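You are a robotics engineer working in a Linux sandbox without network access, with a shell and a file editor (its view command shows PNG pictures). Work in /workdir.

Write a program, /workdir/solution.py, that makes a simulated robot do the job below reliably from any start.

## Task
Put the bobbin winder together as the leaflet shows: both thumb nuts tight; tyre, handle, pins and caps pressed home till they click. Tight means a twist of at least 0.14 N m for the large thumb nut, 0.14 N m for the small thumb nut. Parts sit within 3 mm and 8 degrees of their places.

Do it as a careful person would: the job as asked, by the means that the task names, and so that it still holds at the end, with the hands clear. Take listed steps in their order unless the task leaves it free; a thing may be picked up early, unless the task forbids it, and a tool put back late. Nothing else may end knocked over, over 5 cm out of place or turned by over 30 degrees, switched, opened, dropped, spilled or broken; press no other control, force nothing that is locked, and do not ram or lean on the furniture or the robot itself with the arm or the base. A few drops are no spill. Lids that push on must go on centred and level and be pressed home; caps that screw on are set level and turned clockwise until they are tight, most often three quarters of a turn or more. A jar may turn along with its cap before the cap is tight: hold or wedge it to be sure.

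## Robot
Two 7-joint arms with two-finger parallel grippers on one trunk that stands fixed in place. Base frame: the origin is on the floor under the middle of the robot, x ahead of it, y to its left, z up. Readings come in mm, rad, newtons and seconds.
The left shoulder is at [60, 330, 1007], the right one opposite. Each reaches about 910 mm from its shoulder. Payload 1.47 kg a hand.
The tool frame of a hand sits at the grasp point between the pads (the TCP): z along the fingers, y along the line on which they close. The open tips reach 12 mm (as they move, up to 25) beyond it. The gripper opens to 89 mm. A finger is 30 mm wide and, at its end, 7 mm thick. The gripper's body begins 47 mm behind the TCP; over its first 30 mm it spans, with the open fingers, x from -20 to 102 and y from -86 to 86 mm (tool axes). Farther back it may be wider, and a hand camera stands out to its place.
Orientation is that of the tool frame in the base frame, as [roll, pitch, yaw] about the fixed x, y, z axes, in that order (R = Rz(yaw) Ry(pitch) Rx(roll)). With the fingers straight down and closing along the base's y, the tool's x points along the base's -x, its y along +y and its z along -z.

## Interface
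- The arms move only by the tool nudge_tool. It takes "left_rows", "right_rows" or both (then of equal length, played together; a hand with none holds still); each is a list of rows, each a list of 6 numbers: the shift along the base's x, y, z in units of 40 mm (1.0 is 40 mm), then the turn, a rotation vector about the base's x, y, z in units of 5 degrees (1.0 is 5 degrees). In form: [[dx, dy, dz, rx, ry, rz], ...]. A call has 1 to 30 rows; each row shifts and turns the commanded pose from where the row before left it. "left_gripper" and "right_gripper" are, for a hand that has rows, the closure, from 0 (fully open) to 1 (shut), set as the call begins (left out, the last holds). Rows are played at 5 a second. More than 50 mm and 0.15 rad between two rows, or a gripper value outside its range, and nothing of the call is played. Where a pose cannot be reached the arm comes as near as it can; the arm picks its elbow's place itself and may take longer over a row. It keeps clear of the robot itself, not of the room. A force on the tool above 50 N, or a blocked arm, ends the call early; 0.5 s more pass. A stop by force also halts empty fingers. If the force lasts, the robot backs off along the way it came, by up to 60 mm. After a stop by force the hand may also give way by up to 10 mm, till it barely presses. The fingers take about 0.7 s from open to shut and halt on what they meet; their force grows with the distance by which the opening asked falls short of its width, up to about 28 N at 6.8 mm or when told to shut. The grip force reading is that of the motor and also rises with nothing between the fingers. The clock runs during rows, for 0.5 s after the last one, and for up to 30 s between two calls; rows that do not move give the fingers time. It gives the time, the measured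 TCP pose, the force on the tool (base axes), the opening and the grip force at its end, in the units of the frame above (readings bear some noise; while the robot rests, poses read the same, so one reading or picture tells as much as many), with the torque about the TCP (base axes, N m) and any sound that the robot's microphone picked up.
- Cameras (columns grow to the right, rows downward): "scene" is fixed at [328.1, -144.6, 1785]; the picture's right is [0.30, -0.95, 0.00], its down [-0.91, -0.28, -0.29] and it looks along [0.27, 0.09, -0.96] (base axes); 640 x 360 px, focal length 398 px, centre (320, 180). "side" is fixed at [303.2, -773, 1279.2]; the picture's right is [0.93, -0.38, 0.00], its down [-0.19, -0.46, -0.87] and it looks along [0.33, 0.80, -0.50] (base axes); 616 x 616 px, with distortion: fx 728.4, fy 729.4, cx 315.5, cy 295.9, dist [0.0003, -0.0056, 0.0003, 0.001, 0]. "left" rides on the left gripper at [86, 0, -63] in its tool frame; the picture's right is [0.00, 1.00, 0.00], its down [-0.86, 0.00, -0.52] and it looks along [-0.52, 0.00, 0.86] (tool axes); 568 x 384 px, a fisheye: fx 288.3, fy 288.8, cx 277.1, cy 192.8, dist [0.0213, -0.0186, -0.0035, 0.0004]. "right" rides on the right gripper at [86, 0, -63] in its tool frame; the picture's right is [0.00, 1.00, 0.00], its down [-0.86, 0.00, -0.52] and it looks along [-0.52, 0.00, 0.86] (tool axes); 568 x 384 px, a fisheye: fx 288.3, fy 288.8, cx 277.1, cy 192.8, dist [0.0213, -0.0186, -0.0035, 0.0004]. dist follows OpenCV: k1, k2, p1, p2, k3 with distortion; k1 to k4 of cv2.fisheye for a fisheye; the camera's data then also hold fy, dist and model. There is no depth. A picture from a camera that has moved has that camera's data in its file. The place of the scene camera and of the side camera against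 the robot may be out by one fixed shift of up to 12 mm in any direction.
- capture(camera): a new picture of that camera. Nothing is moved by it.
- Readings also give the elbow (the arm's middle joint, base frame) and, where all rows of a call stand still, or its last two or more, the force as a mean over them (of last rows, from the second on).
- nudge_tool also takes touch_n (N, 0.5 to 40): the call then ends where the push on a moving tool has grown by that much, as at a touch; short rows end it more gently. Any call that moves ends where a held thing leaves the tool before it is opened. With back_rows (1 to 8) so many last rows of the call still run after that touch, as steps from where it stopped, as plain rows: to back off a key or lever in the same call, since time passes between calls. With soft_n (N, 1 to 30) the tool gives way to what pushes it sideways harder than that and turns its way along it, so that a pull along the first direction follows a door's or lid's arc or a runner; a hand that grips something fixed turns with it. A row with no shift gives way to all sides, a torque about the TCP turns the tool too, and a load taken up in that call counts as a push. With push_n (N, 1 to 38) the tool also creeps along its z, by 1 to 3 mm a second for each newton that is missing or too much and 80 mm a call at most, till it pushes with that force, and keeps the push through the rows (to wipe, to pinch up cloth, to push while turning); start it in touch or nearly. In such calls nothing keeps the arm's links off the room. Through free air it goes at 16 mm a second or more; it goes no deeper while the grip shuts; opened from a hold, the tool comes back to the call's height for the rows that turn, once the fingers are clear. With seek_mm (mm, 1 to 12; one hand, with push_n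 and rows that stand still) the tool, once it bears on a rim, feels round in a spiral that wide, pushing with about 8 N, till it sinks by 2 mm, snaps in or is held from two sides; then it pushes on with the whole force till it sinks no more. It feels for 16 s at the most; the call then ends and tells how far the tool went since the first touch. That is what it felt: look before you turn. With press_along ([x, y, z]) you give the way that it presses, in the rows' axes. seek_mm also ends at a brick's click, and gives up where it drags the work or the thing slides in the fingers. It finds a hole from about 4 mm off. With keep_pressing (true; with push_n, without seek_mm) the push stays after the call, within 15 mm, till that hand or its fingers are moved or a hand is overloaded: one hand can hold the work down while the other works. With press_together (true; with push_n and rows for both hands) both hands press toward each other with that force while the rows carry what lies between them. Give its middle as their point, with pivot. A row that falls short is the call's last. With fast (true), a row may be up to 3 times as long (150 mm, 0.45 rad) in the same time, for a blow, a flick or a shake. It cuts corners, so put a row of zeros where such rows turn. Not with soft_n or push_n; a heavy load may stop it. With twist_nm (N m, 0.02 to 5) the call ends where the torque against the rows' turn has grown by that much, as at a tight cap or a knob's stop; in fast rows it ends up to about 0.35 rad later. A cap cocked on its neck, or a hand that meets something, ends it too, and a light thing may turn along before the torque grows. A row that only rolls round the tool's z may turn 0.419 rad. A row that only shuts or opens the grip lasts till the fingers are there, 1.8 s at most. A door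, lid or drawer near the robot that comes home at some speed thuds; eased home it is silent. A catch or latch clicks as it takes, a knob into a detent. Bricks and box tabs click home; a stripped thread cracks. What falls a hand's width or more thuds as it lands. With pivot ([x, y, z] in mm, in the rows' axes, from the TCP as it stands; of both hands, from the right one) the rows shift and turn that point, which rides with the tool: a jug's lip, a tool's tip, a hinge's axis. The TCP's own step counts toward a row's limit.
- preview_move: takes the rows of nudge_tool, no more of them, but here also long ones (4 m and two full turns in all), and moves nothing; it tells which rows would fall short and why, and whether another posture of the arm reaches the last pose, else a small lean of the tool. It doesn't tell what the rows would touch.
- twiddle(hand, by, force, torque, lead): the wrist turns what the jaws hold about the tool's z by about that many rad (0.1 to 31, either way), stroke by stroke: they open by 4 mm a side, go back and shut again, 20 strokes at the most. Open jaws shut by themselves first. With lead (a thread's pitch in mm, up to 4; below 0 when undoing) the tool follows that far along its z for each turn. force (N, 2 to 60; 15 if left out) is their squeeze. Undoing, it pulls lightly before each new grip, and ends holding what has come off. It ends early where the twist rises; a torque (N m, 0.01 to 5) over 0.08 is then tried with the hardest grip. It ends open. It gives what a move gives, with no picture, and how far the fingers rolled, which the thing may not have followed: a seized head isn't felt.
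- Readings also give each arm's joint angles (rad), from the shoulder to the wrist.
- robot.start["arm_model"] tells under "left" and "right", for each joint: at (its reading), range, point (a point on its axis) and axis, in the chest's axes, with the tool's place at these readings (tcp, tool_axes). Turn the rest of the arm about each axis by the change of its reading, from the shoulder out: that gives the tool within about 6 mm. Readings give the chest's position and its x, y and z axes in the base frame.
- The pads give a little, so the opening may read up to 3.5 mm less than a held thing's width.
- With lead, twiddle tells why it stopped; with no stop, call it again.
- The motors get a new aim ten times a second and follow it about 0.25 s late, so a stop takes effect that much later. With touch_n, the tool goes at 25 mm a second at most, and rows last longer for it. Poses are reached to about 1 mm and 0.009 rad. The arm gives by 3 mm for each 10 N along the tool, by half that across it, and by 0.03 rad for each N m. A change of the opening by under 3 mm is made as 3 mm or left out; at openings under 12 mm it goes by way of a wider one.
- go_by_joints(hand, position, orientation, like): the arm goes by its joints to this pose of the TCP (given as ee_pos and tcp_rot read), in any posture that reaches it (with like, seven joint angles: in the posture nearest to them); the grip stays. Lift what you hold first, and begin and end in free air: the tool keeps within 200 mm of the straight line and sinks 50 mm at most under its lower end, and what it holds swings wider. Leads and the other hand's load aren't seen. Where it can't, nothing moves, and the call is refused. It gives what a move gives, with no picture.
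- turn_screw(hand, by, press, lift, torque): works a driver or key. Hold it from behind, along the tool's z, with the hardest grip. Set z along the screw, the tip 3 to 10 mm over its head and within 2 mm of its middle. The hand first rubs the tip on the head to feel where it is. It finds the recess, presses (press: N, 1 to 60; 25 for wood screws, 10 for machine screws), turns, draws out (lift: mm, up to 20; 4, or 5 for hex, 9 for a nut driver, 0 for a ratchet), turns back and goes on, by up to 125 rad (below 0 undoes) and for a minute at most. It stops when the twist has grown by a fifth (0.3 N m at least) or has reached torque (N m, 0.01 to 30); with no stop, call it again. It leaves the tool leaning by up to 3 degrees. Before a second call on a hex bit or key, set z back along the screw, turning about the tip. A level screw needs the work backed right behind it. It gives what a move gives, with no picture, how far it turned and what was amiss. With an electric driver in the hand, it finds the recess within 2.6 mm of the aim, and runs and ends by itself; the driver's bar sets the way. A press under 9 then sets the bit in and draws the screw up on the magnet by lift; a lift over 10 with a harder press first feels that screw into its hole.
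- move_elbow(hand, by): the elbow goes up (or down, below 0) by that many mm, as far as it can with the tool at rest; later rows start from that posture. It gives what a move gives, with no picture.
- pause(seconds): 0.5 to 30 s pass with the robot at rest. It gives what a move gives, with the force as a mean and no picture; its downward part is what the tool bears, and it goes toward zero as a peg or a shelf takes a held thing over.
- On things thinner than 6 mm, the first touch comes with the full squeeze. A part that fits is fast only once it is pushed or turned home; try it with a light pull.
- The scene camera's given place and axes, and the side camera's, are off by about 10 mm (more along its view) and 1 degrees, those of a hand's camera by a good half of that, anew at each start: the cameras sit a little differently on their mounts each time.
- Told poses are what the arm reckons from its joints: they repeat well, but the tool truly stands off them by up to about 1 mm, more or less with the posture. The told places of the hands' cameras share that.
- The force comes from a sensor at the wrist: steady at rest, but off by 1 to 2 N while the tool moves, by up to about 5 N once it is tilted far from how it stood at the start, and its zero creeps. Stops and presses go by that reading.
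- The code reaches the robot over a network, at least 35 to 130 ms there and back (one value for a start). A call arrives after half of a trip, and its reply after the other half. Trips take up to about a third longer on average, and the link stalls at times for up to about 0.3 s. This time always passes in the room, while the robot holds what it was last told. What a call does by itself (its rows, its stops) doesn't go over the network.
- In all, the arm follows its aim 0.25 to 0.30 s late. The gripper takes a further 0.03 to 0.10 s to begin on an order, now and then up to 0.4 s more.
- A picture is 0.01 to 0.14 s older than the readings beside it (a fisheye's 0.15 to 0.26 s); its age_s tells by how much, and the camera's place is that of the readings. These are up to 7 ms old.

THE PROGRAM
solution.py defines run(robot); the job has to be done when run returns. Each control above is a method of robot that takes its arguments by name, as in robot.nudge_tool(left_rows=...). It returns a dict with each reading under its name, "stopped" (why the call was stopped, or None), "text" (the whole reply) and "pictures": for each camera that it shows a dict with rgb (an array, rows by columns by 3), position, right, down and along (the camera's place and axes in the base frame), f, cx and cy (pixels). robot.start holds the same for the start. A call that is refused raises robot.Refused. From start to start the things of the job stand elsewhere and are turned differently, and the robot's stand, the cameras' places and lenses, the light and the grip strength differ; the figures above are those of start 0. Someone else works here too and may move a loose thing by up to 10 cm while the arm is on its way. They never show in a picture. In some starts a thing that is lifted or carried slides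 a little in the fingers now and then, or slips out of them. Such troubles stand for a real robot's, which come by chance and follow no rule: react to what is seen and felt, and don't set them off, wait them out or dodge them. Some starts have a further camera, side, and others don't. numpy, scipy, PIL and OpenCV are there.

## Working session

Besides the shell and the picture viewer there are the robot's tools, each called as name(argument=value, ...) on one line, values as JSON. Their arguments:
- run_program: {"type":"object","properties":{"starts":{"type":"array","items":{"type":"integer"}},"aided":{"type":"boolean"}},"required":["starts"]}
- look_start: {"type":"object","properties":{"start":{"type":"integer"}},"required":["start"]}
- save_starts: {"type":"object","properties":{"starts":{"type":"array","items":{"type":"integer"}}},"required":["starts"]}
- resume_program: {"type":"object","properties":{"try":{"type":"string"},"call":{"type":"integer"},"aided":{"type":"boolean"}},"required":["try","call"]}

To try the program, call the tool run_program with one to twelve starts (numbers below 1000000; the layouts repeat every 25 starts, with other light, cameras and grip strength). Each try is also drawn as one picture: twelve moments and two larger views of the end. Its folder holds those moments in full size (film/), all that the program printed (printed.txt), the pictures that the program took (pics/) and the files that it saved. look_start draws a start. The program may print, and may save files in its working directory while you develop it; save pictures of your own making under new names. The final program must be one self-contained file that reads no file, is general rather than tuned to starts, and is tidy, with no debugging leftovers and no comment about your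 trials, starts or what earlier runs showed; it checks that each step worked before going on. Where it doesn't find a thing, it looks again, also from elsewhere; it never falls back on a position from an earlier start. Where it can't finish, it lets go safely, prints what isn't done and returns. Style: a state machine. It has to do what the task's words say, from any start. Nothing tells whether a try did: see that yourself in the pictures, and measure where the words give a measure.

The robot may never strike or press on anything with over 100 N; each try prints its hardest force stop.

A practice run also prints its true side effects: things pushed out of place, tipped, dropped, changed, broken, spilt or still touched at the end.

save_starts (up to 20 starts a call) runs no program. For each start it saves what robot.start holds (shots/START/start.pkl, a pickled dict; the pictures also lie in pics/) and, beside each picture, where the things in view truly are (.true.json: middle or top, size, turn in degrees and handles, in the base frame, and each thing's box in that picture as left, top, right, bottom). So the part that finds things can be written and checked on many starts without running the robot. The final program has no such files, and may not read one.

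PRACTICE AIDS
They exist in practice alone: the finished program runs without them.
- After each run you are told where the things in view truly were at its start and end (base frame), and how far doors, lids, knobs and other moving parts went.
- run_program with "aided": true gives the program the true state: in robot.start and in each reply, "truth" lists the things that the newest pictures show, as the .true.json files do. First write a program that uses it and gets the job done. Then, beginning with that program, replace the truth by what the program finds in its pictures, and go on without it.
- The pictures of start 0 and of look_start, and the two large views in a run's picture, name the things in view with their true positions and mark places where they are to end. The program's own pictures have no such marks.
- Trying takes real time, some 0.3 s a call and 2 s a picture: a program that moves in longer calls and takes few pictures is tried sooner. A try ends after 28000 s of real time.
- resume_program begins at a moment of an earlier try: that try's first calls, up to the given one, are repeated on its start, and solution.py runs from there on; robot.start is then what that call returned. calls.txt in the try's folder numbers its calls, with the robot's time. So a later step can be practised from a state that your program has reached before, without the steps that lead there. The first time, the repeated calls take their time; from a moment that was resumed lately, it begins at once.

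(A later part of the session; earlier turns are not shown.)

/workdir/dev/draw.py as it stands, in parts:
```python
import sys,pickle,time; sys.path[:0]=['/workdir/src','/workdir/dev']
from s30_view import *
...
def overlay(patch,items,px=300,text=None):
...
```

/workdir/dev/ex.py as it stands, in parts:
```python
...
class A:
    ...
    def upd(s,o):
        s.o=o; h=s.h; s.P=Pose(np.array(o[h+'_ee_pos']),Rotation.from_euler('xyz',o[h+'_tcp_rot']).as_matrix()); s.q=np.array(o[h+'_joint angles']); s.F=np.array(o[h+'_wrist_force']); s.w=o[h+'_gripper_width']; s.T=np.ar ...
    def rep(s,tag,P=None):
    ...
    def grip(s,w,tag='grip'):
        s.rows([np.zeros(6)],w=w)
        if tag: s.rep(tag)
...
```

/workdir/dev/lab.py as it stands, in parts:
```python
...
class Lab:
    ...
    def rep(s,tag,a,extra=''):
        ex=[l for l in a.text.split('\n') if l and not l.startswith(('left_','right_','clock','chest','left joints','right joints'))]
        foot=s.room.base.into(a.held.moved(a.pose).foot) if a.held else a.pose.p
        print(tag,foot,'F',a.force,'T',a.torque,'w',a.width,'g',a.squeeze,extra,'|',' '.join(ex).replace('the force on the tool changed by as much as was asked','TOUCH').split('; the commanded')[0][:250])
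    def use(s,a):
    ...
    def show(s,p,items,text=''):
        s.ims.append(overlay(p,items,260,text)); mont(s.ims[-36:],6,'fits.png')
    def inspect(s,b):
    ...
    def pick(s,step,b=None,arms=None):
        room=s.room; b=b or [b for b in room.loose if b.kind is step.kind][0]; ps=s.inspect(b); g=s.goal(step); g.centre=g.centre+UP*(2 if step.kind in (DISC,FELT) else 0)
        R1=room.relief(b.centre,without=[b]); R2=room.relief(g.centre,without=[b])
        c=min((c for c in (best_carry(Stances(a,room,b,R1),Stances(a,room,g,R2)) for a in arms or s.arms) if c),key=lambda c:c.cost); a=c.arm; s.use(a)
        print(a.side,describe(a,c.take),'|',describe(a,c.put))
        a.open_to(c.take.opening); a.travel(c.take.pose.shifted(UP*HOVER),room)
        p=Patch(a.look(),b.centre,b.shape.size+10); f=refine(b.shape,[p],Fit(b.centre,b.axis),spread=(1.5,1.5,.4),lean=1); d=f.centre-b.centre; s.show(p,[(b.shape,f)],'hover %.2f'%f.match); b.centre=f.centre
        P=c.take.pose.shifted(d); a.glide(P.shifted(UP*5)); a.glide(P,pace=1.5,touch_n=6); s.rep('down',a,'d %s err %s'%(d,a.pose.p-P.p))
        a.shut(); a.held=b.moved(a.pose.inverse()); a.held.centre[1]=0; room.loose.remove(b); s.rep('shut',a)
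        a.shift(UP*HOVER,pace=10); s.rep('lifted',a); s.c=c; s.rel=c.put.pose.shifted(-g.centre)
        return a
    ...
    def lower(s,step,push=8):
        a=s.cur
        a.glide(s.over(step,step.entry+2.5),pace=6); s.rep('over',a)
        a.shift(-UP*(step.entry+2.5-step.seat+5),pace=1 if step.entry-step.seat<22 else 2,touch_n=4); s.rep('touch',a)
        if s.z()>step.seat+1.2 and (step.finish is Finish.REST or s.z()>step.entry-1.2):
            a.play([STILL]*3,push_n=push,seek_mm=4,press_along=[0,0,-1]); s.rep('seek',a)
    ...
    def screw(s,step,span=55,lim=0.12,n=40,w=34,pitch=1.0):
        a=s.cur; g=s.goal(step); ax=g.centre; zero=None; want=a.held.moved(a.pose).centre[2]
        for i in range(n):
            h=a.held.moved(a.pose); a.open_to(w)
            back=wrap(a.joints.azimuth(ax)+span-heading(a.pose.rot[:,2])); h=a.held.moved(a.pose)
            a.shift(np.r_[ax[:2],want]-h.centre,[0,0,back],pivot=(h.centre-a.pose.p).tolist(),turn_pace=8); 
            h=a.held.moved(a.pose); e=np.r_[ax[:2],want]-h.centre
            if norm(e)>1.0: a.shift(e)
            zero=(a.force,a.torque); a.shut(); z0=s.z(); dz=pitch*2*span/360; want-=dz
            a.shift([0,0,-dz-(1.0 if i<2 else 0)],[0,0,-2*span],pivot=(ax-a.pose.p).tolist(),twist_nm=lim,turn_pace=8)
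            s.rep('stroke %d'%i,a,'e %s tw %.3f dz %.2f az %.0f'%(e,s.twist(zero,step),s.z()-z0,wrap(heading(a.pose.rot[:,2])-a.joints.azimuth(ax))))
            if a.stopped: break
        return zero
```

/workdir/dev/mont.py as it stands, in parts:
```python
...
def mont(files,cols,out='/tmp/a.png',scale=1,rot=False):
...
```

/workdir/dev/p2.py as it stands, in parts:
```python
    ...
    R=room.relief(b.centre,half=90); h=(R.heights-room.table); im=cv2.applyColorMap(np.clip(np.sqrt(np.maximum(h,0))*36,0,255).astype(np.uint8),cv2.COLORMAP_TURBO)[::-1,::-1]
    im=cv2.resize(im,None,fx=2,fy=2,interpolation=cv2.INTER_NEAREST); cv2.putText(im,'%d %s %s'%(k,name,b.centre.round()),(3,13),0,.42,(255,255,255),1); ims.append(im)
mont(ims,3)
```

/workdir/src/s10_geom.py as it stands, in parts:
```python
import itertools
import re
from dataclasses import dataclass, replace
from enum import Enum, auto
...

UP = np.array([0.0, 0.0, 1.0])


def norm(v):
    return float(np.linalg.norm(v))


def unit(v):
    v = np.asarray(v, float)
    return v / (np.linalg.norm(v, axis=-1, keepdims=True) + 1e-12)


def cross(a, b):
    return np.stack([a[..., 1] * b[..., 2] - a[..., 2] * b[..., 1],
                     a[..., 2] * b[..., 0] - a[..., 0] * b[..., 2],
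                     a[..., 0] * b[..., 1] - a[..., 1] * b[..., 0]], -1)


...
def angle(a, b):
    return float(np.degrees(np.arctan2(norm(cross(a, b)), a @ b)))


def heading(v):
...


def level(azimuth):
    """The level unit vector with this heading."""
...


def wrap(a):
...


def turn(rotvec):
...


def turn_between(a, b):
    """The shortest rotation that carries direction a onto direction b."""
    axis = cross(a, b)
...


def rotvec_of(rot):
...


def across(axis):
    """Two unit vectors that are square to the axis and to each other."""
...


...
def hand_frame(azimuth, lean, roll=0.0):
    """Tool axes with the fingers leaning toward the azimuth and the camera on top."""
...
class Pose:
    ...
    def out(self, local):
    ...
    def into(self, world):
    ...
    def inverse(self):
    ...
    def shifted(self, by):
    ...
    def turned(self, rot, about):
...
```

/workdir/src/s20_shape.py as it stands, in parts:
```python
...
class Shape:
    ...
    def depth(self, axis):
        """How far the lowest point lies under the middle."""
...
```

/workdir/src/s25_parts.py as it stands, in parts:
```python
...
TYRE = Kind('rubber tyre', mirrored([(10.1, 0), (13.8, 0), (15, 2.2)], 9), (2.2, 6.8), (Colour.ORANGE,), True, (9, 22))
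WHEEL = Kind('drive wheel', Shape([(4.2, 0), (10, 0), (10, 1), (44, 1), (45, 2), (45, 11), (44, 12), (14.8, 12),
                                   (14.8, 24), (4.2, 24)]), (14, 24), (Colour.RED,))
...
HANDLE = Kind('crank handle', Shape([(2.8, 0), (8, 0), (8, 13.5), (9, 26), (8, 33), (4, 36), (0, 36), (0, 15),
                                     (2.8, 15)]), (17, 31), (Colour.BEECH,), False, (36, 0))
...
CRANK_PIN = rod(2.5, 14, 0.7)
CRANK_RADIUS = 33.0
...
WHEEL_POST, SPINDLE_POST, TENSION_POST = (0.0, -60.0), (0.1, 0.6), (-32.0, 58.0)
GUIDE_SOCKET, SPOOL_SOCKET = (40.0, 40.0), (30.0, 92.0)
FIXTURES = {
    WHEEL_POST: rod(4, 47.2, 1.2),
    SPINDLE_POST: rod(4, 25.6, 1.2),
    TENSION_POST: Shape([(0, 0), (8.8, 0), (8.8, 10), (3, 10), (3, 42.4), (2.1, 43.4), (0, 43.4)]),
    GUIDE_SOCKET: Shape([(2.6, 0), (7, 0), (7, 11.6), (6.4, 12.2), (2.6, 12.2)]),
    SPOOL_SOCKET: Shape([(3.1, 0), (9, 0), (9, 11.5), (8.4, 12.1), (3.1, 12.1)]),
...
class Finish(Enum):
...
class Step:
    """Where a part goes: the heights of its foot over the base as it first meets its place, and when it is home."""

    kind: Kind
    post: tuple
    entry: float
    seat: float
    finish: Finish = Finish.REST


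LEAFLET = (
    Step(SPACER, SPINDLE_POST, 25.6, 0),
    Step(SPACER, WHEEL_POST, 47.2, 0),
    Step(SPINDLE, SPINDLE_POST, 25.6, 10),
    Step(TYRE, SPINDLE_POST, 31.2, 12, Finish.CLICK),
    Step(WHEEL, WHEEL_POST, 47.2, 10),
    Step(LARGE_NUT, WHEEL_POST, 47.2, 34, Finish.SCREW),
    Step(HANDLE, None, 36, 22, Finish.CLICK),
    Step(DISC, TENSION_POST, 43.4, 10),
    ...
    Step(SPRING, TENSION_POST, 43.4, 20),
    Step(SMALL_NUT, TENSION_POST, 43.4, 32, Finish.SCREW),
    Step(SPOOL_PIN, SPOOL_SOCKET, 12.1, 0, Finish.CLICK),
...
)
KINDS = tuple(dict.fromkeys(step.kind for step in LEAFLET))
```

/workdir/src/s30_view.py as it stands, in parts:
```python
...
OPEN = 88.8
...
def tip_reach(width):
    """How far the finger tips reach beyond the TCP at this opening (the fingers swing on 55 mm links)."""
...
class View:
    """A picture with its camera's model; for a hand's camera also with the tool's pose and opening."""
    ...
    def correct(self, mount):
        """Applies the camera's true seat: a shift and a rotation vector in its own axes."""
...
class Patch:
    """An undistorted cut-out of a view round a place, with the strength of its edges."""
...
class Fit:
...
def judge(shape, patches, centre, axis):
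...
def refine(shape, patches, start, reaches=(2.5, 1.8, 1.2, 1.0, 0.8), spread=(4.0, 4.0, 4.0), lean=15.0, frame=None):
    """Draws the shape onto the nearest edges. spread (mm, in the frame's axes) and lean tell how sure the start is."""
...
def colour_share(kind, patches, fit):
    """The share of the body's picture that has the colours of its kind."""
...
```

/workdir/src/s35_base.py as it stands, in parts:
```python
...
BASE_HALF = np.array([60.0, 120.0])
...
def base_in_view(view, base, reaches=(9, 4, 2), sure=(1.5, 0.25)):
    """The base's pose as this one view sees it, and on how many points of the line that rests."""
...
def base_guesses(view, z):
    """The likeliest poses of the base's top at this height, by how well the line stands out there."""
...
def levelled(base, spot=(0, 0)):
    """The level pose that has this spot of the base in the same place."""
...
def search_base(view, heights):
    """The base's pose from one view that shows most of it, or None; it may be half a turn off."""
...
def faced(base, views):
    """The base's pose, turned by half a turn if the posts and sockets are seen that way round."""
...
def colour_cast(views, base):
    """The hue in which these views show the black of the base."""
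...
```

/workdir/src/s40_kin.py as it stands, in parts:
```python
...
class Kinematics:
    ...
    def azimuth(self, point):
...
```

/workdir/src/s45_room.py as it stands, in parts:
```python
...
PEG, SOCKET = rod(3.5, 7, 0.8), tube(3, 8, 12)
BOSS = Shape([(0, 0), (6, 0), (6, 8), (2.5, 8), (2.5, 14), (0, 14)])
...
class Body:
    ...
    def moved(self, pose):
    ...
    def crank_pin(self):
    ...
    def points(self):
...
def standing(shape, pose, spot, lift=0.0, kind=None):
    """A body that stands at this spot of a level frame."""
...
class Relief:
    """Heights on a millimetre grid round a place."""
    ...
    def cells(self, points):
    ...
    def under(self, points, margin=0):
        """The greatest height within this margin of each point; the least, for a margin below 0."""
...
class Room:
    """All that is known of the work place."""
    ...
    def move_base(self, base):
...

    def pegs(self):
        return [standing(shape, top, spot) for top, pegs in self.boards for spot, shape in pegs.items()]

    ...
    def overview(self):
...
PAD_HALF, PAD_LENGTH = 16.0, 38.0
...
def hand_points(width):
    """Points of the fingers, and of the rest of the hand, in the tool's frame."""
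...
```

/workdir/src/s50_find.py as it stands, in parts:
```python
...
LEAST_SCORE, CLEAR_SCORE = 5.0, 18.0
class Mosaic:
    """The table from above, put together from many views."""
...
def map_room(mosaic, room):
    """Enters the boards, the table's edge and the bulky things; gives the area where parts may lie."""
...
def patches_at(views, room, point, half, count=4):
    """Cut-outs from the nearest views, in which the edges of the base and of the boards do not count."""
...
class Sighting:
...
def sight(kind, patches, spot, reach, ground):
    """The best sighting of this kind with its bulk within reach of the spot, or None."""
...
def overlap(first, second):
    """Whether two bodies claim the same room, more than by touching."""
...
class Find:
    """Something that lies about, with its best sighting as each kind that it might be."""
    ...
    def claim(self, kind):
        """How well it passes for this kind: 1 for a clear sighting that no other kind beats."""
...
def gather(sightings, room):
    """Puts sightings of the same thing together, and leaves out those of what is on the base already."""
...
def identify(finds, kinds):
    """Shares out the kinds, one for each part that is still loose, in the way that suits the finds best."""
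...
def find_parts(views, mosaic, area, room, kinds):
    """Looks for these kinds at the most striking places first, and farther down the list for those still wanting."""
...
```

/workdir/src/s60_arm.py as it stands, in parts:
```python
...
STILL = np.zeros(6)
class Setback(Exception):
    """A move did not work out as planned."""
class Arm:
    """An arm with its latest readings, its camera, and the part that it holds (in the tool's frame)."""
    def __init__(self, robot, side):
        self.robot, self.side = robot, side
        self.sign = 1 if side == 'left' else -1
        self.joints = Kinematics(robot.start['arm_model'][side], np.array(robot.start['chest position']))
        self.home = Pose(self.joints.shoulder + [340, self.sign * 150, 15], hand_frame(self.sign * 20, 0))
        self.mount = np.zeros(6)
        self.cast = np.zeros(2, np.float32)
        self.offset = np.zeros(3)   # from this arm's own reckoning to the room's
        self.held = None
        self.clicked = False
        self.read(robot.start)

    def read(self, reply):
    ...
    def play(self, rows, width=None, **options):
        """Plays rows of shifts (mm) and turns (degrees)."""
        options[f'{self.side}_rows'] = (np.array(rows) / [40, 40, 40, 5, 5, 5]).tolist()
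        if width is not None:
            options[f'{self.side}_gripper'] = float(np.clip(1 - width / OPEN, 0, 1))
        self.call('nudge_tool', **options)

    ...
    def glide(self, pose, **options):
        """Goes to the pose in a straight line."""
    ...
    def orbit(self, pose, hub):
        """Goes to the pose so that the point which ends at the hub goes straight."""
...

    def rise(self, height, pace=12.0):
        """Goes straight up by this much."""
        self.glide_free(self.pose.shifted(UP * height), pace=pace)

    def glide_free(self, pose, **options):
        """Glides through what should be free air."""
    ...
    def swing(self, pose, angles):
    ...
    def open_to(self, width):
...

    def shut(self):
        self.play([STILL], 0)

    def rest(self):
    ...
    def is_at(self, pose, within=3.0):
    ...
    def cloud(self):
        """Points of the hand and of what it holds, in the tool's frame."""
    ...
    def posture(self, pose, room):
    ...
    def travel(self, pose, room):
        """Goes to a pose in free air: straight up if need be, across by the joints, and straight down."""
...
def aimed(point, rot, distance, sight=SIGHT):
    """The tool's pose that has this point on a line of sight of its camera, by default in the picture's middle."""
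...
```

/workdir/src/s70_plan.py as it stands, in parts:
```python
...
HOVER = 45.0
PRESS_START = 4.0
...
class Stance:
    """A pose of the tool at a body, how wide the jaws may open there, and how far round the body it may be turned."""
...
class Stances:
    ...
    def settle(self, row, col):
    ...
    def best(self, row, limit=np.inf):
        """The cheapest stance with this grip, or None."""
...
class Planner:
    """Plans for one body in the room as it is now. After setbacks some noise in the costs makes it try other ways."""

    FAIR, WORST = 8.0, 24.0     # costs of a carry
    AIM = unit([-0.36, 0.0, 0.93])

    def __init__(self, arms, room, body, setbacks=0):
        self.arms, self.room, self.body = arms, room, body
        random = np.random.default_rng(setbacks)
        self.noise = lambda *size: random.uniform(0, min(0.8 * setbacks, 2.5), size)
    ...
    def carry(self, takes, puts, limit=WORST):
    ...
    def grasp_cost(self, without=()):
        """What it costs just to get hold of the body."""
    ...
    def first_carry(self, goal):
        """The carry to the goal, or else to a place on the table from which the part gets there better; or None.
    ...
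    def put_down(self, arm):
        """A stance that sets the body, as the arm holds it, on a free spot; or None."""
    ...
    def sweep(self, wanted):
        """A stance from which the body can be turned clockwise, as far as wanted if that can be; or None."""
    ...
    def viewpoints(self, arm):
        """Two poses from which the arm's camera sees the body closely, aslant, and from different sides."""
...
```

```bash
cd /workdir; df -h . | tail -1; python3 - <<'EOF'
s=open('src/s25_parts.py').read()
s=s.replace("    finish: Finish = Finish.REST\n","    finish: Finish = Finish.REST\n    pitch: float = 0.0\n")
s=s.replace("47.2, 34, Finish.SCREW)","47.2, 34, Finish.SCREW, 1.25)").replace("43.4, 32, Finish.SCREW)","43.4, 32, Finish.SCREW, 1.0)")
s=s.replace("Step(HANDLE, None,","Step(HANDLE, CRANK_POST,").replace("Step(TYRE, SPINDLE_POST, 31.2, 12,","Step(TYRE, SPINDLE_POST, 31.2, 12.3,")
s=s.replace("GUIDE_SOCKET, SPOOL_SOCKET = (40.0, 40.0), (30.0, 92.0)\n","GUIDE_SOCKET, SPOOL_SOCKET = (40.0, 40.0), (30.0, 92.0)\nCRANK_HEADING = -90.0\nCRANK_POST = tuple(WHEEL_POST + CRANK_RADIUS * level(CRANK_HEADING)[:2])\n")
s=s.replace("KINDS = tuple(dict.fromkeys(step.kind for step in LEAFLET))\n","KINDS = tuple(dict.fromkeys(step.kind for step in LEAFLET))  #DEV\n")
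open('src/s25_parts.py','w').write(s)

s=open('src/s45_room.py').read()
s=s.replace('''    def pegs(self):''','''    def wheel(self):
        return next((body for body in self.fitted.values() if body.kind is WHEEL), None)

    def seat_of(self, step):
        """The step's part as it is to end; the handle goes where the wheel's crank is."""
        post = step.post
        if post is CRANK_POST and self.wheel():
            post = self.base.into(self.wheel().crank_pin().centre)[:2]
        return standing(step.kind.shape, self.base, post, step.seat, step.kind)

    def pegs(self):''')
open('src/s45_room.py','w').write(s)

s=open('src/s50_find.py').read()
s+='''

def find_again(find, views, room, kinds):
    """What close views show where the find was, tried as every kind of a like colour; None if nothing is there."""
    old = find.body
    spot = old.centre + old.shape.balance * old.axis
    ground = room.relief(spot, 150, without=room.loose)
    alike = [kind for kind in dict.fromkeys(kinds) if kind in find.sightings or set(kind.colours) & set(old.kind.colours)]
    sightings = []
    for kind in alike:
        patches = patches_at(views, room, spot, kind.shape.size + abs(kind.shape.balance) + 30)
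        if len(patches) > 1:
            before = [seen.body for seen in find.sightings.values() if seen.body.kind is kind]
            sightings += [sight(kind, patches, spot, 14, ground), settle(kind, patches, before, ground)]
    others = [body for body in room.loose if body is not old]
    fresh = [new for new in gather(sightings, room) if not any(overlap(new.best.body, body) for body in others)]
    return min(fresh, key=lambda new: norm(new.best.body.centre - old.centre) / 4 - new.claim(old.kind) * 10, default=None)


def find_crank(wheel, views, with_handle, offsets):
    """The wheel's crank as it is best seen, at one of these angles from where it was thought to be, and the match."""
    patches = [Patch(view, wheel.centre, 65) for view in views]
    start = across(wheel.axis)[0] if wheel.crank is None else wheel.crank
    shape = HANDLE.shape if with_handle else CRANK_PIN
    fits = []
    for offset in offsets:
        crank = turn(wheel.axis * offset) @ start
        foot = replace(wheel, crank=crank).crank_pin().foot
        fits.append((crank, judge(shape, patches, foot + wheel.axis * shape.height / 2, wheel.axis).match))
    return max(fits, key=lambda fit: fit[1])


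def find_on_post(step, seat, views):
    """The best sighting of the step's part anywhere between its seat and the top of its post."""
    way = step.entry - step.seat
    patches = [Patch(view, seat.centre + UP * way / 2, seat.shape.size + way / 2 + 8) for view in views]
    fits = [refine(seat.shape, patches, Fit(seat.centre + UP * lift, UP), (1.8, 1.2, 1.0, 0.8), (0.7, 0.7, 1.5), 1.0)
            for lift in np.arange(0, way + 2, 2.5)]
    found = [Sighting(replace(seat, centre=fit.centre, axis=fit.axis), fit.match, colour_share(seat.kind, patches, fit),
                      fit.evidence + 6) for fit in fits]
    log('   on post', [(round(s.body.centre[2] - seat.centre[2], 1), round(s.match, 2), round(s.colour, 2)) for s in found[:1] + sorted(found, key=lambda s: -s.score)[:2]])  #DEV
    return max(found, key=lambda seen: seen.score * min(seen.colour / 0.35, 1) * (1.3 if seen is found[0] else 1))
'''
open('src/s50_find.py','w').write(s)

s=open('src/s10_geom.py').read()
s=s.replace("import itertools\nimport re\n","import copy\nimport itertools\nimport re\nfrom collections import Counter\n")
s=s.replace("UP = np.array([0.0, 0.0, 1.0])\n","UP = np.array([0.0, 0.0, 1.0])\nHOOKS = {}  #DEV\ndef log(*a): HOOKS.get('log', lambda *a: 0)(*a)  #DEV\ndef show(*a): HOOKS.get('show', lambda *a: 0)(*a)  #DEV\n")
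open('src/s10_geom.py','w').write(s)

s=open('src/s60_arm.py').read()
s=s.replace("        self.held = None\n        self.clicked = False\n","        self.held = None\n        self.gripping = self.clicked = self.calibrated = False\n")
s=s.replace("        self.held = None\n        if abs(self.width - width) > 1.5:","        self.held, self.gripping = None, False\n        if abs(self.width - width) > 1.5:")
s=s.replace('''    def shut(self):
        self.play([STILL], 0)
''','''    def grip(self, width, name):
        """Shuts the jaws on something that should be this wide."""
        self.gripping = True
        self.play([STILL], 0)
        if not width - 5 < self.width < width + 2.5:
            raise Setback(f'the fingers did not get hold of the {name}')
''')
s=s.replace('''    def rise(self, height, pace=12.0):''','''    def descend(self, pose, touch, slow=6.0):
        """Comes down to the pose, the last few millimetres slowly, and stops at a touch."""
        if self.pose.p[2] > pose.p[2] + slow + 1:
            self.glide(pose.shifted(UP * slow), pace=5, touch_n=touch + 2)
            if self.stopped:
                return
        self.glide(pose, pace=1.0, touch_n=touch)

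    def rise(self, height, pace=12.0):''')
open('src/s60_arm.py','w').write(s)
EOF
cat > src/s80_job.py <<'EOF'
from s70_plan import *
# ----------------------------------------------------------------------------
# The job, as a state machine
# ----------------------------------------------------------------------------

# Views for calibrating: shift from the base's middle toward the arm, lean, roll and distance.
CALIBRATION_VIEWS = ((0, 31, 0, 230), (40, 20, 70, 200), (40, 15, 130, 190), (0, 48, 0, 200),
                     (40, 20, -70, 200), (40, 15, -130, 190), (50, 15, 0, 190))
SEAT_SLACK = 1.5        # the hand is planned to stop this far short of the seat
TIGHT = 0.21            # N m; half as much again as the task asks
CRANK_SLACK = 3.5
MOST_SETBACKS, MOST_SURVEYS, MOST_MOVES, MOST_PRESSES, MOST_TURNS = 8, 4, 12, 3, 10    # for each step


class State(Enum):
    CALIBRATE = auto()      # find the base, and from it how each camera sits on its hand
    SURVEY = auto()         # map the table and find the loose parts
    INSPECT = auto()        # look closely at the part that is next
    PLAN = auto()           # choose a grip, or a neighbour that has to go first
    PICK = auto()
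    SET_DOWN = auto()       # leave the part on the table, to be gripped anew
    FIT = auto()            # bring the part onto its post
    PRESS = auto()
    SCREW = auto()
    VERIFY = auto()
    TURN_WHEEL = auto()     # bring the crank to where the leaflet shows it
    RECOVER = auto()
    LEAVE = auto()
    END = auto()


class Job:
    """Each state is the method of the same name, which returns the next state or raises a Setback."""

    def __init__(self, robot):
        self.arms = [Arm(robot, side) for side in ('left', 'right')]
        self.arm = self.arms[0]     # the one that is away from home
        self.room = None
        self.steps = list(LEAFLET)  # still to do
        self.finds = []
        self.errands = []           # finds to be moved aside first
        self.target = self.carry = None
        self.proud = 0.0            # how far the part on its post still is above its seat
        self.felt_home = False
        self.count = Counter()

    def run(self, state=State.CALIBRATE):
        while state is not State.END:
            HOOKS.get('state', lambda *a: 0)(self, state)  #DEV
            try:
                state = getattr(self, state.name.lower())()
            except Exception as setback:
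                HOOKS.get('error', lambda *a: 0)(setback)  #DEV
                print(f'Setback in {state.name}: {setback}')
                self.count['setbacks'] += 1
                beyond = self.count['setbacks'] - MOST_SETBACKS
                state = State.RECOVER if beyond <= 0 else State.LEAVE if beyond <= 3 else State.END
        missing = ', '.join(step.kind.name for step in self.steps)
        print(f'Not done: {missing}.' if missing else 'The bobbin winder is put together.')

    @property
    def step(self):
        return self.steps[0]

    # --- helpers

    def planner(self, body):
        return Planner(self.arms, self.room, body, self.count['setbacks'])

    def use(self, arm):
        """Gives the table to this arm."""
        if arm is not self.arm:
            self.arm.travel(self.arm.home, self.room)
        self.arm = arm
        return arm

    def spend(self, what, most):
        """Counts an attempt, and tells whether it is still allowed in this step."""
        self.count[what] += 1
        return self.count[what] <= most

    def sort_finds(self):
        """Decides what each find is, and enters the likely ones in the room."""
        identify(self.finds, [step.kind for step in self.steps if step not in self.room.fitted])
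        self.room.loose = [find.body for find in self.finds if find.kind or find.best.score > CLEAR_SCORE]

    def replace_find(self, old, new):
        self.finds = [find for find in self.finds + [new] if find not in (old, None)]
        self.errands = [new if find is old else find for find in self.errands if new or find is not old]
        self.sort_finds()

    def note(self, body):
        """Enters a part that has just been left somewhere."""
        self.replace_find(None, Find({body.kind: Sighting(body, 1.0, 1.0, CLEAR_SCORE)}))

    def track_base(self, view, point):
        """Brings the base to where this view sees it, most exactly at this point; gives the shift there."""
        base = self.room.base
        seen, count = base_in_view(view, base)
        for guess in base_guesses(view, base.p[2])[:2]:
            if guess.rot[:, 0] @ base.rot[:, 0] < 0:
                guess = guess.turned(turn([0, 0, 180]), guess.p)
            other, other_count = base_in_view(view, guess, (9, 5, 3, 2), (3.0, 0.25))
            if other_count > max(count + 12, 45):
                seen, count = other, other_count
        spot = base.into(point)[:2]
        if count >= 25:
            seen = levelled(seen, spot)
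            self.room.move_base(Pose(np.r_[seen.p[:2], base.p[2]], seen.rot))
        log('   base', count, self.room.base.p, round(heading(self.room.base.rot[:, 0]), 2))  #DEV
        return self.room.base.out([*spot, 0]) - base.out([*spot, 0])

    def close_views(self, body):
        """Two close views of the body, by the arm that is at work if it is not much the farther one."""
        planner = self.planner(body)
        for arm in sorted(self.arms, key=lambda arm: norm(arm.joints.shoulder - body.centre) - 60 * (arm is self.arm)):
            poses = planner.viewpoints(arm)
            if poses:
                self.use(arm)
                views = []
                for pose in sorted(poses, key=lambda pose: norm(rotvec_of(pose.rot @ arm.pose.rot.T))):
                    arm.open_to(0)
                    arm.travel(pose, self.room)
                    views.append(arm.look())
                return views
        raise Setback(f'no camera gets near the {body.kind.name}')

    def hover(self, stance):
        """Brings the hand over a body on the base, and gives the stance's pose as the base is seen from there."""
        arm = self.use(stance.arm)
        arm.open_to(stance.opening)
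        arm.travel(stance.pose.shifted(UP * (HOVER + self.proud)), self.room)
        shift = self.track_base(arm.look(), stance.body.centre)
        if norm(shift) > 8:
            raise Setback('the base has been moved')
        return stance.pose.shifted(shift)

    def finishing(self):
        """The state that follows once the part is on its post."""
        if self.step.finish is Finish.CLICK and not self.felt_home and self.count['presses'] < MOST_PRESSES:
            return State.PRESS
        return State.SCREW if self.step.finish is Finish.SCREW and not self.felt_home else State.VERIFY

    def step_done(self):
        print(f'Fitted: {self.steps.pop(0).kind.name}')
        self.count.clear()
        self.felt_home, self.proud = False, 0.0
        return State.INSPECT if self.steps else State.LEAVE

    # --- getting to know the place

    def calibrate(self):
        for arm in self.arms:
            if not arm.is_at(arm.home):
                arm.swing(arm.home, arm.joints.posture(arm.home, 0)[0])
            arm.open_to(0)
        for arm in self.arms:
            if not arm.calibrated:
                self.calibrate_camera(self.use(arm))
        return State.SURVEY

    def locate_base(self, arm, heights):
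        """Looks for the base from high up, from one place after the other."""
        for ahead, aside in ((620, -200), (620, 50), (470, -200), (470, 50), (560, -400)):
            pose = aimed(arm.joints.shoulder + [ahead, arm.sign * aside, -250], hand_frame(0, 31), 380)
            arm.swing(pose, arm.joints.posture(pose, 0)[0])
            base = search_base(arm.look(), heights)
            if base:
                return base
        raise Setback('the base is not in sight')

    def calibrate_camera(self, arm):
        base = self.locate_base(arm, arm.joints.shoulder[2] - 250 + np.array([0, -30, 30, -60, 60, -90]))
        room, views = Room(base), []
        for aside, lean, roll, distance in CALIBRATION_VIEWS:
            point = base.p + [0, arm.sign * aside, 0]
            poses = [aimed(point, hand_frame(arm.joints.azimuth(point), lean + more, roll), distance) for more in range(0, 30, 5)]
            poses = [pose.shifted(UP * max(base.p[2] + 100 - pose.p[2], 0)) for pose in poses]
            pose = next((pose for pose in poses if arm.posture(pose, room)[0] is not None), None)
            if pose:
                arm.travel(pose, room)
                views.append(arm.look())
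        _, base, trusted = calibrate(views, base)
        if not trusted:
            raise Setback(f'the pictures of the {arm.side} camera do not agree')
        room = Room(faced(base, views))
        arm.mount, base, _ = calibrate(views, room.base, self.feel_height(arm, room))
        arm.cast = colour_cast([view.correct(arm.mount) for view in views], base)
        log('  calibrated', arm.side, arm.mount, base.p, room.base.p)  #DEV
        if self.room is None:
            self.room = Room(base)
        else:
            gap = self.room.base.p - base.p
            arm.offset = gap if norm(gap) < 4 else gap * UP
            self.room.move_base(base.shifted(arm.offset))
        arm.calibrated = True
        arm.rest()

    def feel_height(self, arm, room):
        """Touches bare places of the base with the finger tips, and gives its height, or None."""
        for spot in ((-38, 15 * arm.sign - 10), (38, -25)):
            point = room.base.out([*spot, 0])
            rot = hand_frame(arm.joints.azimuth(point), 20 if spot[0] > 0 else 15)
            pose = Pose(point - rot @ [-PAD_HALF, 0, tip_reach(0)], rot)
            if arm.posture(pose, room)[0] is not None:
                arm.travel(pose.shifted(UP * HOVER), room)
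                arm.descend(pose.shifted(UP * 5), 4, 0)
                if not arm.stopped:
                    arm.shift(-UP * 10, pace=0.5, touch_n=3)
                touched = arm.stopped
                arm.rest()
                height = arm.pose.out(hand_points(arm.width)[0])[:, 2].min()
                arm.rise(HOVER + 10)
                if touched and abs(height - point[2]) < 4:
                    return height
        return None

    def survey(self):
        if not self.spend('surveys', MOST_SURVEYS):
            return State.LEAVE
        room, views = self.room, []
        if self.finds or room.fitted:
            self.arm.travel(self.arm.home, room)
            base = self.locate_base(self.arm, [room.base.p[2]])
            if base.rot[:, 0] @ room.base.rot[:, 0] < 0:
                base = base.turned(turn([0, 0, 180]), base.p)
            if norm(base.p[:2] - room.base.p[:2]) > 2:
                room.move_base(Pose(np.r_[base.p[:2], room.base.p[2]], base.rot))
        other = self.count['surveys'] % 2 == 0
        for arm in sorted(self.arms, key=lambda arm: arm is not self.arm):
            views += self.sweep_table(self.use(arm), other)
        mosaic = Mosaic(views, room)
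        area = map_room(mosaic, room)
        kinds = [step.kind for step in self.steps if step not in room.fitted]
        self.finds = find_parts(views, mosaic, area, room, kinds)
        self.sort_finds()
        HOOKS.get('survey', lambda *a: 0)(self, views)  #DEV
        self.errands = [find for find in self.finds if find.kind and self.will_be_shut_in(find.body)]
        return State.INSPECT

    def sweep_table(self, arm, other):
        """Views from above of the arm's half of the table; `other` takes them from between the usual places."""
        room, relief, views = self.room, self.room.overview(), []
        arm.open_to(0)
        for row, aside in enumerate(range(0 if other else 60, 600, 140)):
            for ahead in ((-225, -110, 10) if other else (-170, -50, 70))[::-1 if row % 2 else 1]:
                point = np.array([room.base.p[0] + ahead, room.base.p[1] + arm.sign * aside, room.table])
                pose = aimed(point, hand_frame(arm.joints.azimuth(point) / 2, 31), 200 if other else 220)
                pose = pose.shifted(UP * max(32 - relief.gap(pose.out(arm.cloud()), 12), 0))
                if arm.posture(pose, room)[0] is not None:
                    arm.travel(pose, room)
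                    views.append(arm.look())
        return views

    def will_be_shut_in(self, body):
        """Whether the parts that go on the base before this one will make it much harder to grip."""
        if norm(body.centre - self.room.base.p) > 280:
            return False
        later = copy.copy(self.room)
        earlier = itertools.takewhile(lambda step: step.kind is not body.kind, LEAFLET)
        later.fitted = {step: self.room.seat_of(step) for step in earlier}
        cost = Planner(self.arms, later, body).grasp_cost()
        return cost > 6 and cost > Planner(self.arms, self.room, body).grasp_cost() + 2.5

    # --- fetching a part

    def inspect(self):
        kind = self.step.kind
        choices = [find for find in self.finds if find.kind is kind]
        needed = sum(step.kind is kind for step in self.steps)
        if self.felt_home and sum(find.claim(kind) > 0.85 for find in choices) < needed:
            self.room.fitted[self.step] = self.room.seat_of(self.step)
            self.sort_finds()
            return self.step_done()
        self.felt_home = False
        if not choices:
            return State.SURVEY
        old = self.errands[-1] if self.errands else max(choices, key=lambda find: find.claim(kind))
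        views = self.close_views(old.body)
        new = find_again(old, views, self.room, [step.kind for step in self.steps])
        HOOKS.get('inspect', lambda *a: 0)(self, old, new, views)  #DEV
        if new:
            new.sightings = {other: seen for other, seen in new.sightings.items() if new.claim(other) > 0.45}
            new = new if new.sightings else None
        self.replace_find(old, new)
        if new is None or not (new in self.errands or new.kind is kind):
            return State.INSPECT if self.spend('moves', MOST_MOVES) else State.LEAVE
        if new.kind is WHEEL:
            new.body.crank = find_crank(new.body, views, False, range(0, 360, 2))[0]
        self.target = new
        return State.PLAN

    def plan(self):
        if not self.spend('moves', MOST_MOVES):
            return State.LEAVE
        body = self.target.body
        planner = self.planner(body)
        hindrance = self.hindrance(planner)
        if hindrance:
            self.errands.append(hindrance)
            return State.INSPECT
        if self.target in self.errands:
            self.errands.remove(self.target)
            self.carry = planner.aside()
            return State.PICK if self.carry else State.INSPECT
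        seat = self.room.seat_of(self.step)
        self.carry = planner.first_carry(replace(seat, centre=seat.centre + UP * SEAT_SLACK))
        if not self.carry:
            raise Setback(f'there is no way to grip the {body.kind.name}')
        return State.PICK

    def hindrance(self, planner):
        """A loose neighbour that lies on the target or keeps the fingers from it, or None."""
        body = planner.body
        near = [find for find in self.finds if find.body in self.room.loose and find.body is not body
                and find not in self.errands and not self.count[find.kind]
                and norm(find.body.centre - body.centre) < body.shape.size + find.body.shape.size + 35]
        own = Relief(body.centre, 150, np.inf)
        own.heights[own.cells(body.points())] = body.centre[2]
        gains = {find: 10.0 * np.any(find.body.points()[:, 2] > own.under(find.body.points()) + 3) for find in near}
        cost = planner.grasp_cost() if near else 0
        if cost > 7:
            gains = {find: max(gain, cost - planner.grasp_cost([find.body])) for find, gain in gains.items()}
        worst = max(gains, key=gains.get, default=None)
        if worst is None or gains[worst] < 3:
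            return None
        self.count[worst.kind] += 1
        return worst

    def pick(self):
        take = self.carry.take
        arm, body = self.use(take.arm), take.body
        log('  carry %.1f grip %.1f' % (self.carry.cost, take.grip.cost), take, self.carry.put)  #DEV
        arm.open_to(take.opening)
        arm.travel(take.pose.shifted(UP * HOVER), self.room)
        patch = Patch(arm.look(), body.centre, body.shape.size + 10)
        fit = refine(body.shape, [patch], Fit(body.centre, body.axis), spread=(1.2, 1.2, 0.3), lean=0.5)
        show(patch, body.shape, fit, 'hover'); log('   hover', fit.centre - body.centre, '%.2f %.0f' % (fit.match, fit.evidence))  #DEV
        if fit.match < 0.16 and fit.evidence < -4:
            raise Setback(f'the {body.kind.name} is no longer there')
        shift = (fit.centre - body.centre) * [1, 1, 0] * np.clip(fit.match / 0.15 - 1, 0, 1)
        pose = take.pose.shifted(shift)
        arm.descend(pose, 4)
        if not arm.is_at(pose, 2.5):
            raise Setback(f'the fingers met something on their way to the {body.kind.name}')
        arm.grip(take.grip.width, body.kind.name)
        arm.held = replace(body, centre=body.centre + shift).moved(arm.pose.inverse())
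        arm.held.centre[1], arm.held.axis = 0, unit(arm.held.axis * [1, 0, 1])
        self.replace_find(self.target, None)
        arm.rise(HOVER, pace=8)
        on_base = (np.abs(self.room.base.into(self.carry.put.body.centre)[:2]) < BASE_HALF).all()
        return State.FIT if on_base else State.SET_DOWN

    def set_down(self):
        self.lay_down(self.carry.put)
        return State.INSPECT

    def lay_down(self, put):
        arm = self.arm
        arm.travel(put.pose.shifted(UP * HOVER), self.room)
        arm.descend(put.pose.shifted(-UP * 3), 2.5, 9)
        body = replace(put.body, centre=np.r_[arm.load().centre[:2], put.body.centre[2]])
        if angle(body.axis, UP) < body.shape.tipping:
            body = replace(body, centre=body.centre + UP * (body.shape.height / 2 - body.shape.depth(body.axis)), axis=UP)
        arm.open_to(put.opening)
        self.note(body)
        arm.rise(HOVER)

    # --- mounting it

    def fit(self):
        arm, step, put = self.arm, self.step, self.carry.put
        arm.clicked = False
        for push in (8, 12, 18):
            self.line_up()
            arm.descend(self.poised(step.entry - 3), 4)
            if not arm.stopped:
                arm.descend(self.poised(step.seat - 3), 4, 9)
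            if not self.is_on():
                arm.play([STILL] * 3, push_n=push, seek_mm=4, press_along=[0, 0, -1])
            if self.is_on():
                break
            arm.rise(step.entry + 8 - self.foot_height(), pace=5)
        else:
            raise Setback(f'the {step.kind.name} does not go onto its place')
        self.proud = max(self.foot_height() - step.seat, 0)
        self.felt_home = arm.clicked if step.finish is Finish.CLICK else step.finish is Finish.REST
        self.room.fitted[step] = replace(self.room.seat_of(step), crank=arm.load().crank)
        arm.open_to(put.opening)
        arm.rise(max(HOVER, step.entry - step.seat + 10))
        return self.finishing()

    def line_up(self):
        """Holds the part over its post, looks at both, and brings it down to just above the entry."""
        arm, step, room, put = self.arm, self.step, self.room, self.carry.put
        for _ in range(2):
            seat = room.seat_of(step)
            top = max(room.relief(seat.centre, 80).under(seat.points()).max(), room.base.p[2] + step.entry)
            pose = put.pose.shifted(seat.centre - put.body.centre + UP * (top + 14 - seat.foot[2]))
            arm.glide(pose) if norm((pose.p - arm.pose.p)[:2]) < 8 and arm.is_at(pose, 60) else arm.travel(pose, room)
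            view = arm.look()
            if norm(self.track_base(view, seat.centre)) < 8:
                break
        if step.post is CRANK_POST:
            crank, match = find_crank(room.wheel(), [view], False, np.arange(-8, 8.1, 0.5))
            log('   crank', heading(room.wheel().crank), heading(crank), match)  #DEV
            room.wheel().crank = crank if match > 0.25 else room.wheel().crank
        self.look_in_hand(view)
        arm.glide_free(self.poised(top + 8 - room.base.p[2]), pace=5)

    def look_in_hand(self, view):
        """Corrects where the part sits between the fingers, also if it has slid."""
        arm, load = self.arm, self.arm.load()
        patch = Patch(view, load.centre, load.shape.size + 16)
        closing = arm.pose.rot[:, 1]
        was_up = arm.pose.rot @ self.carry.take.pose.rot[2]
        sideways = unit(cross(closing, was_up))
        frame = np.array([sideways, closing, cross(sideways, closing)]).T
        fit = refine(load.shape, [patch], Fit(load.centre, load.axis), spread=(2, 0.7, 0.5), lean=1, frame=frame)
        slid = max((refine(load.shape, [patch], Fit(load.centre - UP * down, load.axis), spread=(1.5, 0.7, 1.5), lean=3,
                           frame=frame) for down in (-3, 0, 3, 6, 9)), key=lambda fit: fit.evidence)
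        show(patch, load.shape, fit, 'held'); log('   held', fit.centre - load.centre, '%.1f m %.2f' % (angle(fit.axis, load.axis), fit.match), 'slid', slid.centre - load.centre, '%.1f m %.2f' % (angle(slid.axis, load.axis), slid.match))  #DEV
        if slid.match > fit.match + 0.12:
            fit = slid
        if fit.match > 0.2:
            arm.held = replace(load, centre=fit.centre, axis=fit.axis).moved(arm.pose.inverse())

    def poised(self, height):
        """The tool's pose that holds the part upright over its post, with its foot at this height over the base."""
        load, seat = self.arm.load(), self.room.seat_of(self.step)
        upright = self.arm.pose.turned(turn_between(load.axis, UP), load.foot)
        return upright.shifted(seat.foot + UP * (height - self.step.seat) - load.foot)

    def foot_height(self):
        return self.arm.load().foot[2] - self.room.base.p[2]

    def is_on(self):
        """Whether the held part is as far down its post as the fingers have to bring it."""
        step = self.step
        enough = {Finish.REST: step.seat + SEAT_SLACK + 1, Finish.CLICK: step.seat + 5, Finish.SCREW: step.entry - 3}
        return self.arm.clicked or self.foot_height() < min(enough[step.finish], step.entry - 3)

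    def press(self):
        self.count['presses'] += 1
        body = self.room.fitted[self.step]
        stance = self.planner(body).press()
        if not stance:
            raise Setback(f'the fingers cannot get at the {body.kind.name}')
        log('  press', stance)  #DEV
        pose = self.hover(stance).shifted(-UP * PRESS_START)
        arm, most = self.arm, 38 + 3 * self.count['presses']
        arm.clicked = False
        arm.rest()
        zero, way = arm.force, np.zeros(3)
        arm.descend(pose.shifted(-UP * 3), 4, self.proud + 8)
        for _ in range(20):
            force = arm.force - zero
            if arm.clicked or force[2] > most or arm.pose.p[2] < pose.p[2] - 4:
                break
            move = np.r_[0.22 * force[:2], -min(5, (most + 3 - force[2]) / 1.6)]
            arm.shift(move, pace=2.5)
            way += move
            if arm.stopped:
                way[:] = 0
                break
        self.felt_home, self.proud = arm.clicked, 0.0
        arm.shift(UP * 2 - way, pace=5)
        arm.rise(max(HOVER, self.step.entry - self.step.seat))
        return self.finishing()

    def screw(self):
        step, nut = self.step, self.room.fitted[self.step]
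        stance = self.planner(nut).sweep(105)
        if not stance:
            raise Setback(f'the fingers cannot get at the {nut.kind.name}')
        log('  sweep', stance.sweep, stance)  #DEV
        start, arm = self.hover(stance), self.arm
        arm.descend(start.shifted(UP * self.proud), 4)
        feed = step.pitch * stance.sweep / 360
        for stroke in range(int((self.proud + 3 * step.pitch) / feed)):
            for _ in range(2):
                if not arm.is_at(start.shifted(UP * self.proud), 1.0):
                    arm.orbit(start.shifted(UP * self.proud), nut.centre + UP * self.proud)
            zero = arm.force, arm.torque
            arm.grip(stance.grip.width, nut.kind.name)
            arm.shift(-UP * (feed + (stroke < 2)), [0, 0, -stance.sweep], pivot=(nut.centre - arm.pose.p).tolist(), twist_nm=0.12)
            self.proud = max(self.proud - feed, 0)
            self.felt_home = bool(arm.stopped) and self.tighten(nut, zero)
            arm.open_to(stance.opening)
            if self.felt_home:
                break
        arm.rise(HOVER)
        return State.VERIFY

    def tighten(self, nut, zero):
        """Turns on in small steps, and tells whether the twist came up to what is wanted."""
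        arm = self.arm
        for _ in range(16):
            twist = (arm.torque - zero[1] + cross(arm.pose.p - nut.centre, arm.force - zero[0]) / 1000)[2]
            log('   twist %.3f' % twist)  #DEV
            if twist > TIGHT:
                return True
            arm.shift(np.zeros(3), [0, 0, -2], pivot=(nut.centre - arm.pose.p).tolist())
        return False

    def verify(self):
        step, room = self.step, self.room
        seat = room.fitted[step]
        views = self.close_views(seat)
        self.track_base(views[-1], seat.centre)
        if step.post in (WHEEL_POST, CRANK_POST) and room.wheel():
            wheel = room.wheel()
            crank, match = find_crank(wheel, views, step.post is CRANK_POST, np.arange(0, 360, 1.5))
            log('   crank', wheel.crank is not None and heading(wheel.crank), heading(crank), match)  #DEV
            wheel.crank = crank if match > 0.2 else wheel.crank
            seat.centre = room.seat_of(step).centre
        seen = find_on_post(step, seat, views)
        HOOKS.get('verify', lambda *a: 0)(self, seat, seen, views)  #DEV
        self.proud = max(seen.body.centre[2] - seat.centre[2], 0)
        if seen.match < 0.24 or seen.colour < 0.15:
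            del room.fitted[step]
            return State.SURVEY
        if step.finish is Finish.SCREW and not (self.felt_home and self.proud < 3):
            self.felt_home = False
            raise Setback(f'the {step.kind.name} is not tight yet')
        if self.proud > 3 and not (self.felt_home and step.finish is Finish.CLICK):
            del room.fitted[step]
            self.felt_home = False
            self.note(seen.body)
            raise Setback(f'the {step.kind.name} has not gone all the way down')
        if step.finish is Finish.CLICK and not self.felt_home and self.count['presses'] < MOST_PRESSES:
            return State.PRESS
        if step.post in (WHEEL_POST, CRANK_POST) and room.wheel() and abs(self.crank_error()) > CRANK_SLACK:
            if self.spend('turns', MOST_TURNS):
                return State.TURN_WHEEL
        return self.step_done()

    def crank_error(self):
        return wrap(heading(self.room.wheel().crank) - heading(self.room.base.rot[:, 0]) - CRANK_HEADING)

    def turn_wheel(self):
        wheel, error = self.room.wheel(), self.crank_error()
        stance = self.planner(wheel).sweep(abs(error))
        if not stance:
            self.count['turns'] = MOST_TURNS
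            return State.VERIFY
        log('  wheel', error, stance.sweep, stance)  #DEV
        by = -np.clip(error, -stance.sweep, stance.sweep)
        if by > 0:
            stance = replace(stance, pose=stance.pose.turned(turn([0, 0, -stance.sweep]), wheel.centre))
        self.proud = 0.0
        pose, arm = self.hover(stance), self.arm
        arm.descend(pose, 4)
        if not arm.is_at(pose, 2.5):
            raise Setback('the fingers met something on their way to the hub')
        arm.grip(stance.grip.width, 'hub')
        arm.shift(np.zeros(3), [0, 0, by], pivot=(wheel.centre - arm.pose.p).tolist(), twist_nm=0.5)
        wheel.crank = turn([0, 0, by]) @ wheel.crank
        arm.open_to(stance.opening)
        arm.rise(HOVER)
        return State.VERIFY

    # --- when things go wrong, and at the end

    def let_go(self):
        """Takes the hand up and away, leaves what it holds on the table, and brings the arm home."""
        arm = self.arm
        if arm.gripping and arm.held is None:
            arm.open_to(arm.width + 6)
        if arm.pose.p[2] < arm.home.p[2] - 20:
            arm.shift(UP * 50, pace=10)
        if arm.held is not None:
            put = self.planner(arm.held).put_down(arm)
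            if not put:
                raise Setback(f'there is no room to put the {arm.held.kind.name} down')
            self.lay_down(put)
        if self.room:
            arm.travel(arm.home, self.room)

    def recover(self):
        self.let_go()
        if not all(arm.calibrated for arm in self.arms):
            return State.CALIBRATE
        if self.step in self.room.fitted:
            return self.finishing()
        return State.INSPECT

    def leave(self):
        self.let_go()
        for arm in self.arms:
            arm.open_to(OPEN)
        return State.END


def run(robot):
    Job(robot).run()
EOF
cat > dev/harness.py <<'EOF'
import sys,os,glob,pickle,time,traceback; sys.path[:0]=['/workdir/src','/workdir/dev']
import s10_geom, s80_job
from s80_job import *
from draw import overlay
from mont import mont
np.set_printoptions(precision=2,suppress=True,linewidth=250,legacy='1.25')
SINGLE={('k',k.name):k for k in KINDS}; SINGLE.update({('s',k.name):k.shape for k in KINDS}); SINGLE.update({('t',i):s for i,s in enumerate(LEAFLET)})
SINGLE.update({('f',i):s for i,s in enumerate([*FIXTURES.values(),PEG,SOCKET,BOSS])})
IDS={id(v):k for k,v in SINGLE.items()}
class Pk(pickle.Pickler):
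    def persistent_id(s,o):
        if id(o) in IDS: return IDS[id(o)]
        if isinstance(o,Spy): return ('robot',0)
    def reducer_override(s,o):
        if isinstance(o,View): d=dict(vars(o)); d['rgb']=None; d['mask']=None; return (revive,(d,))
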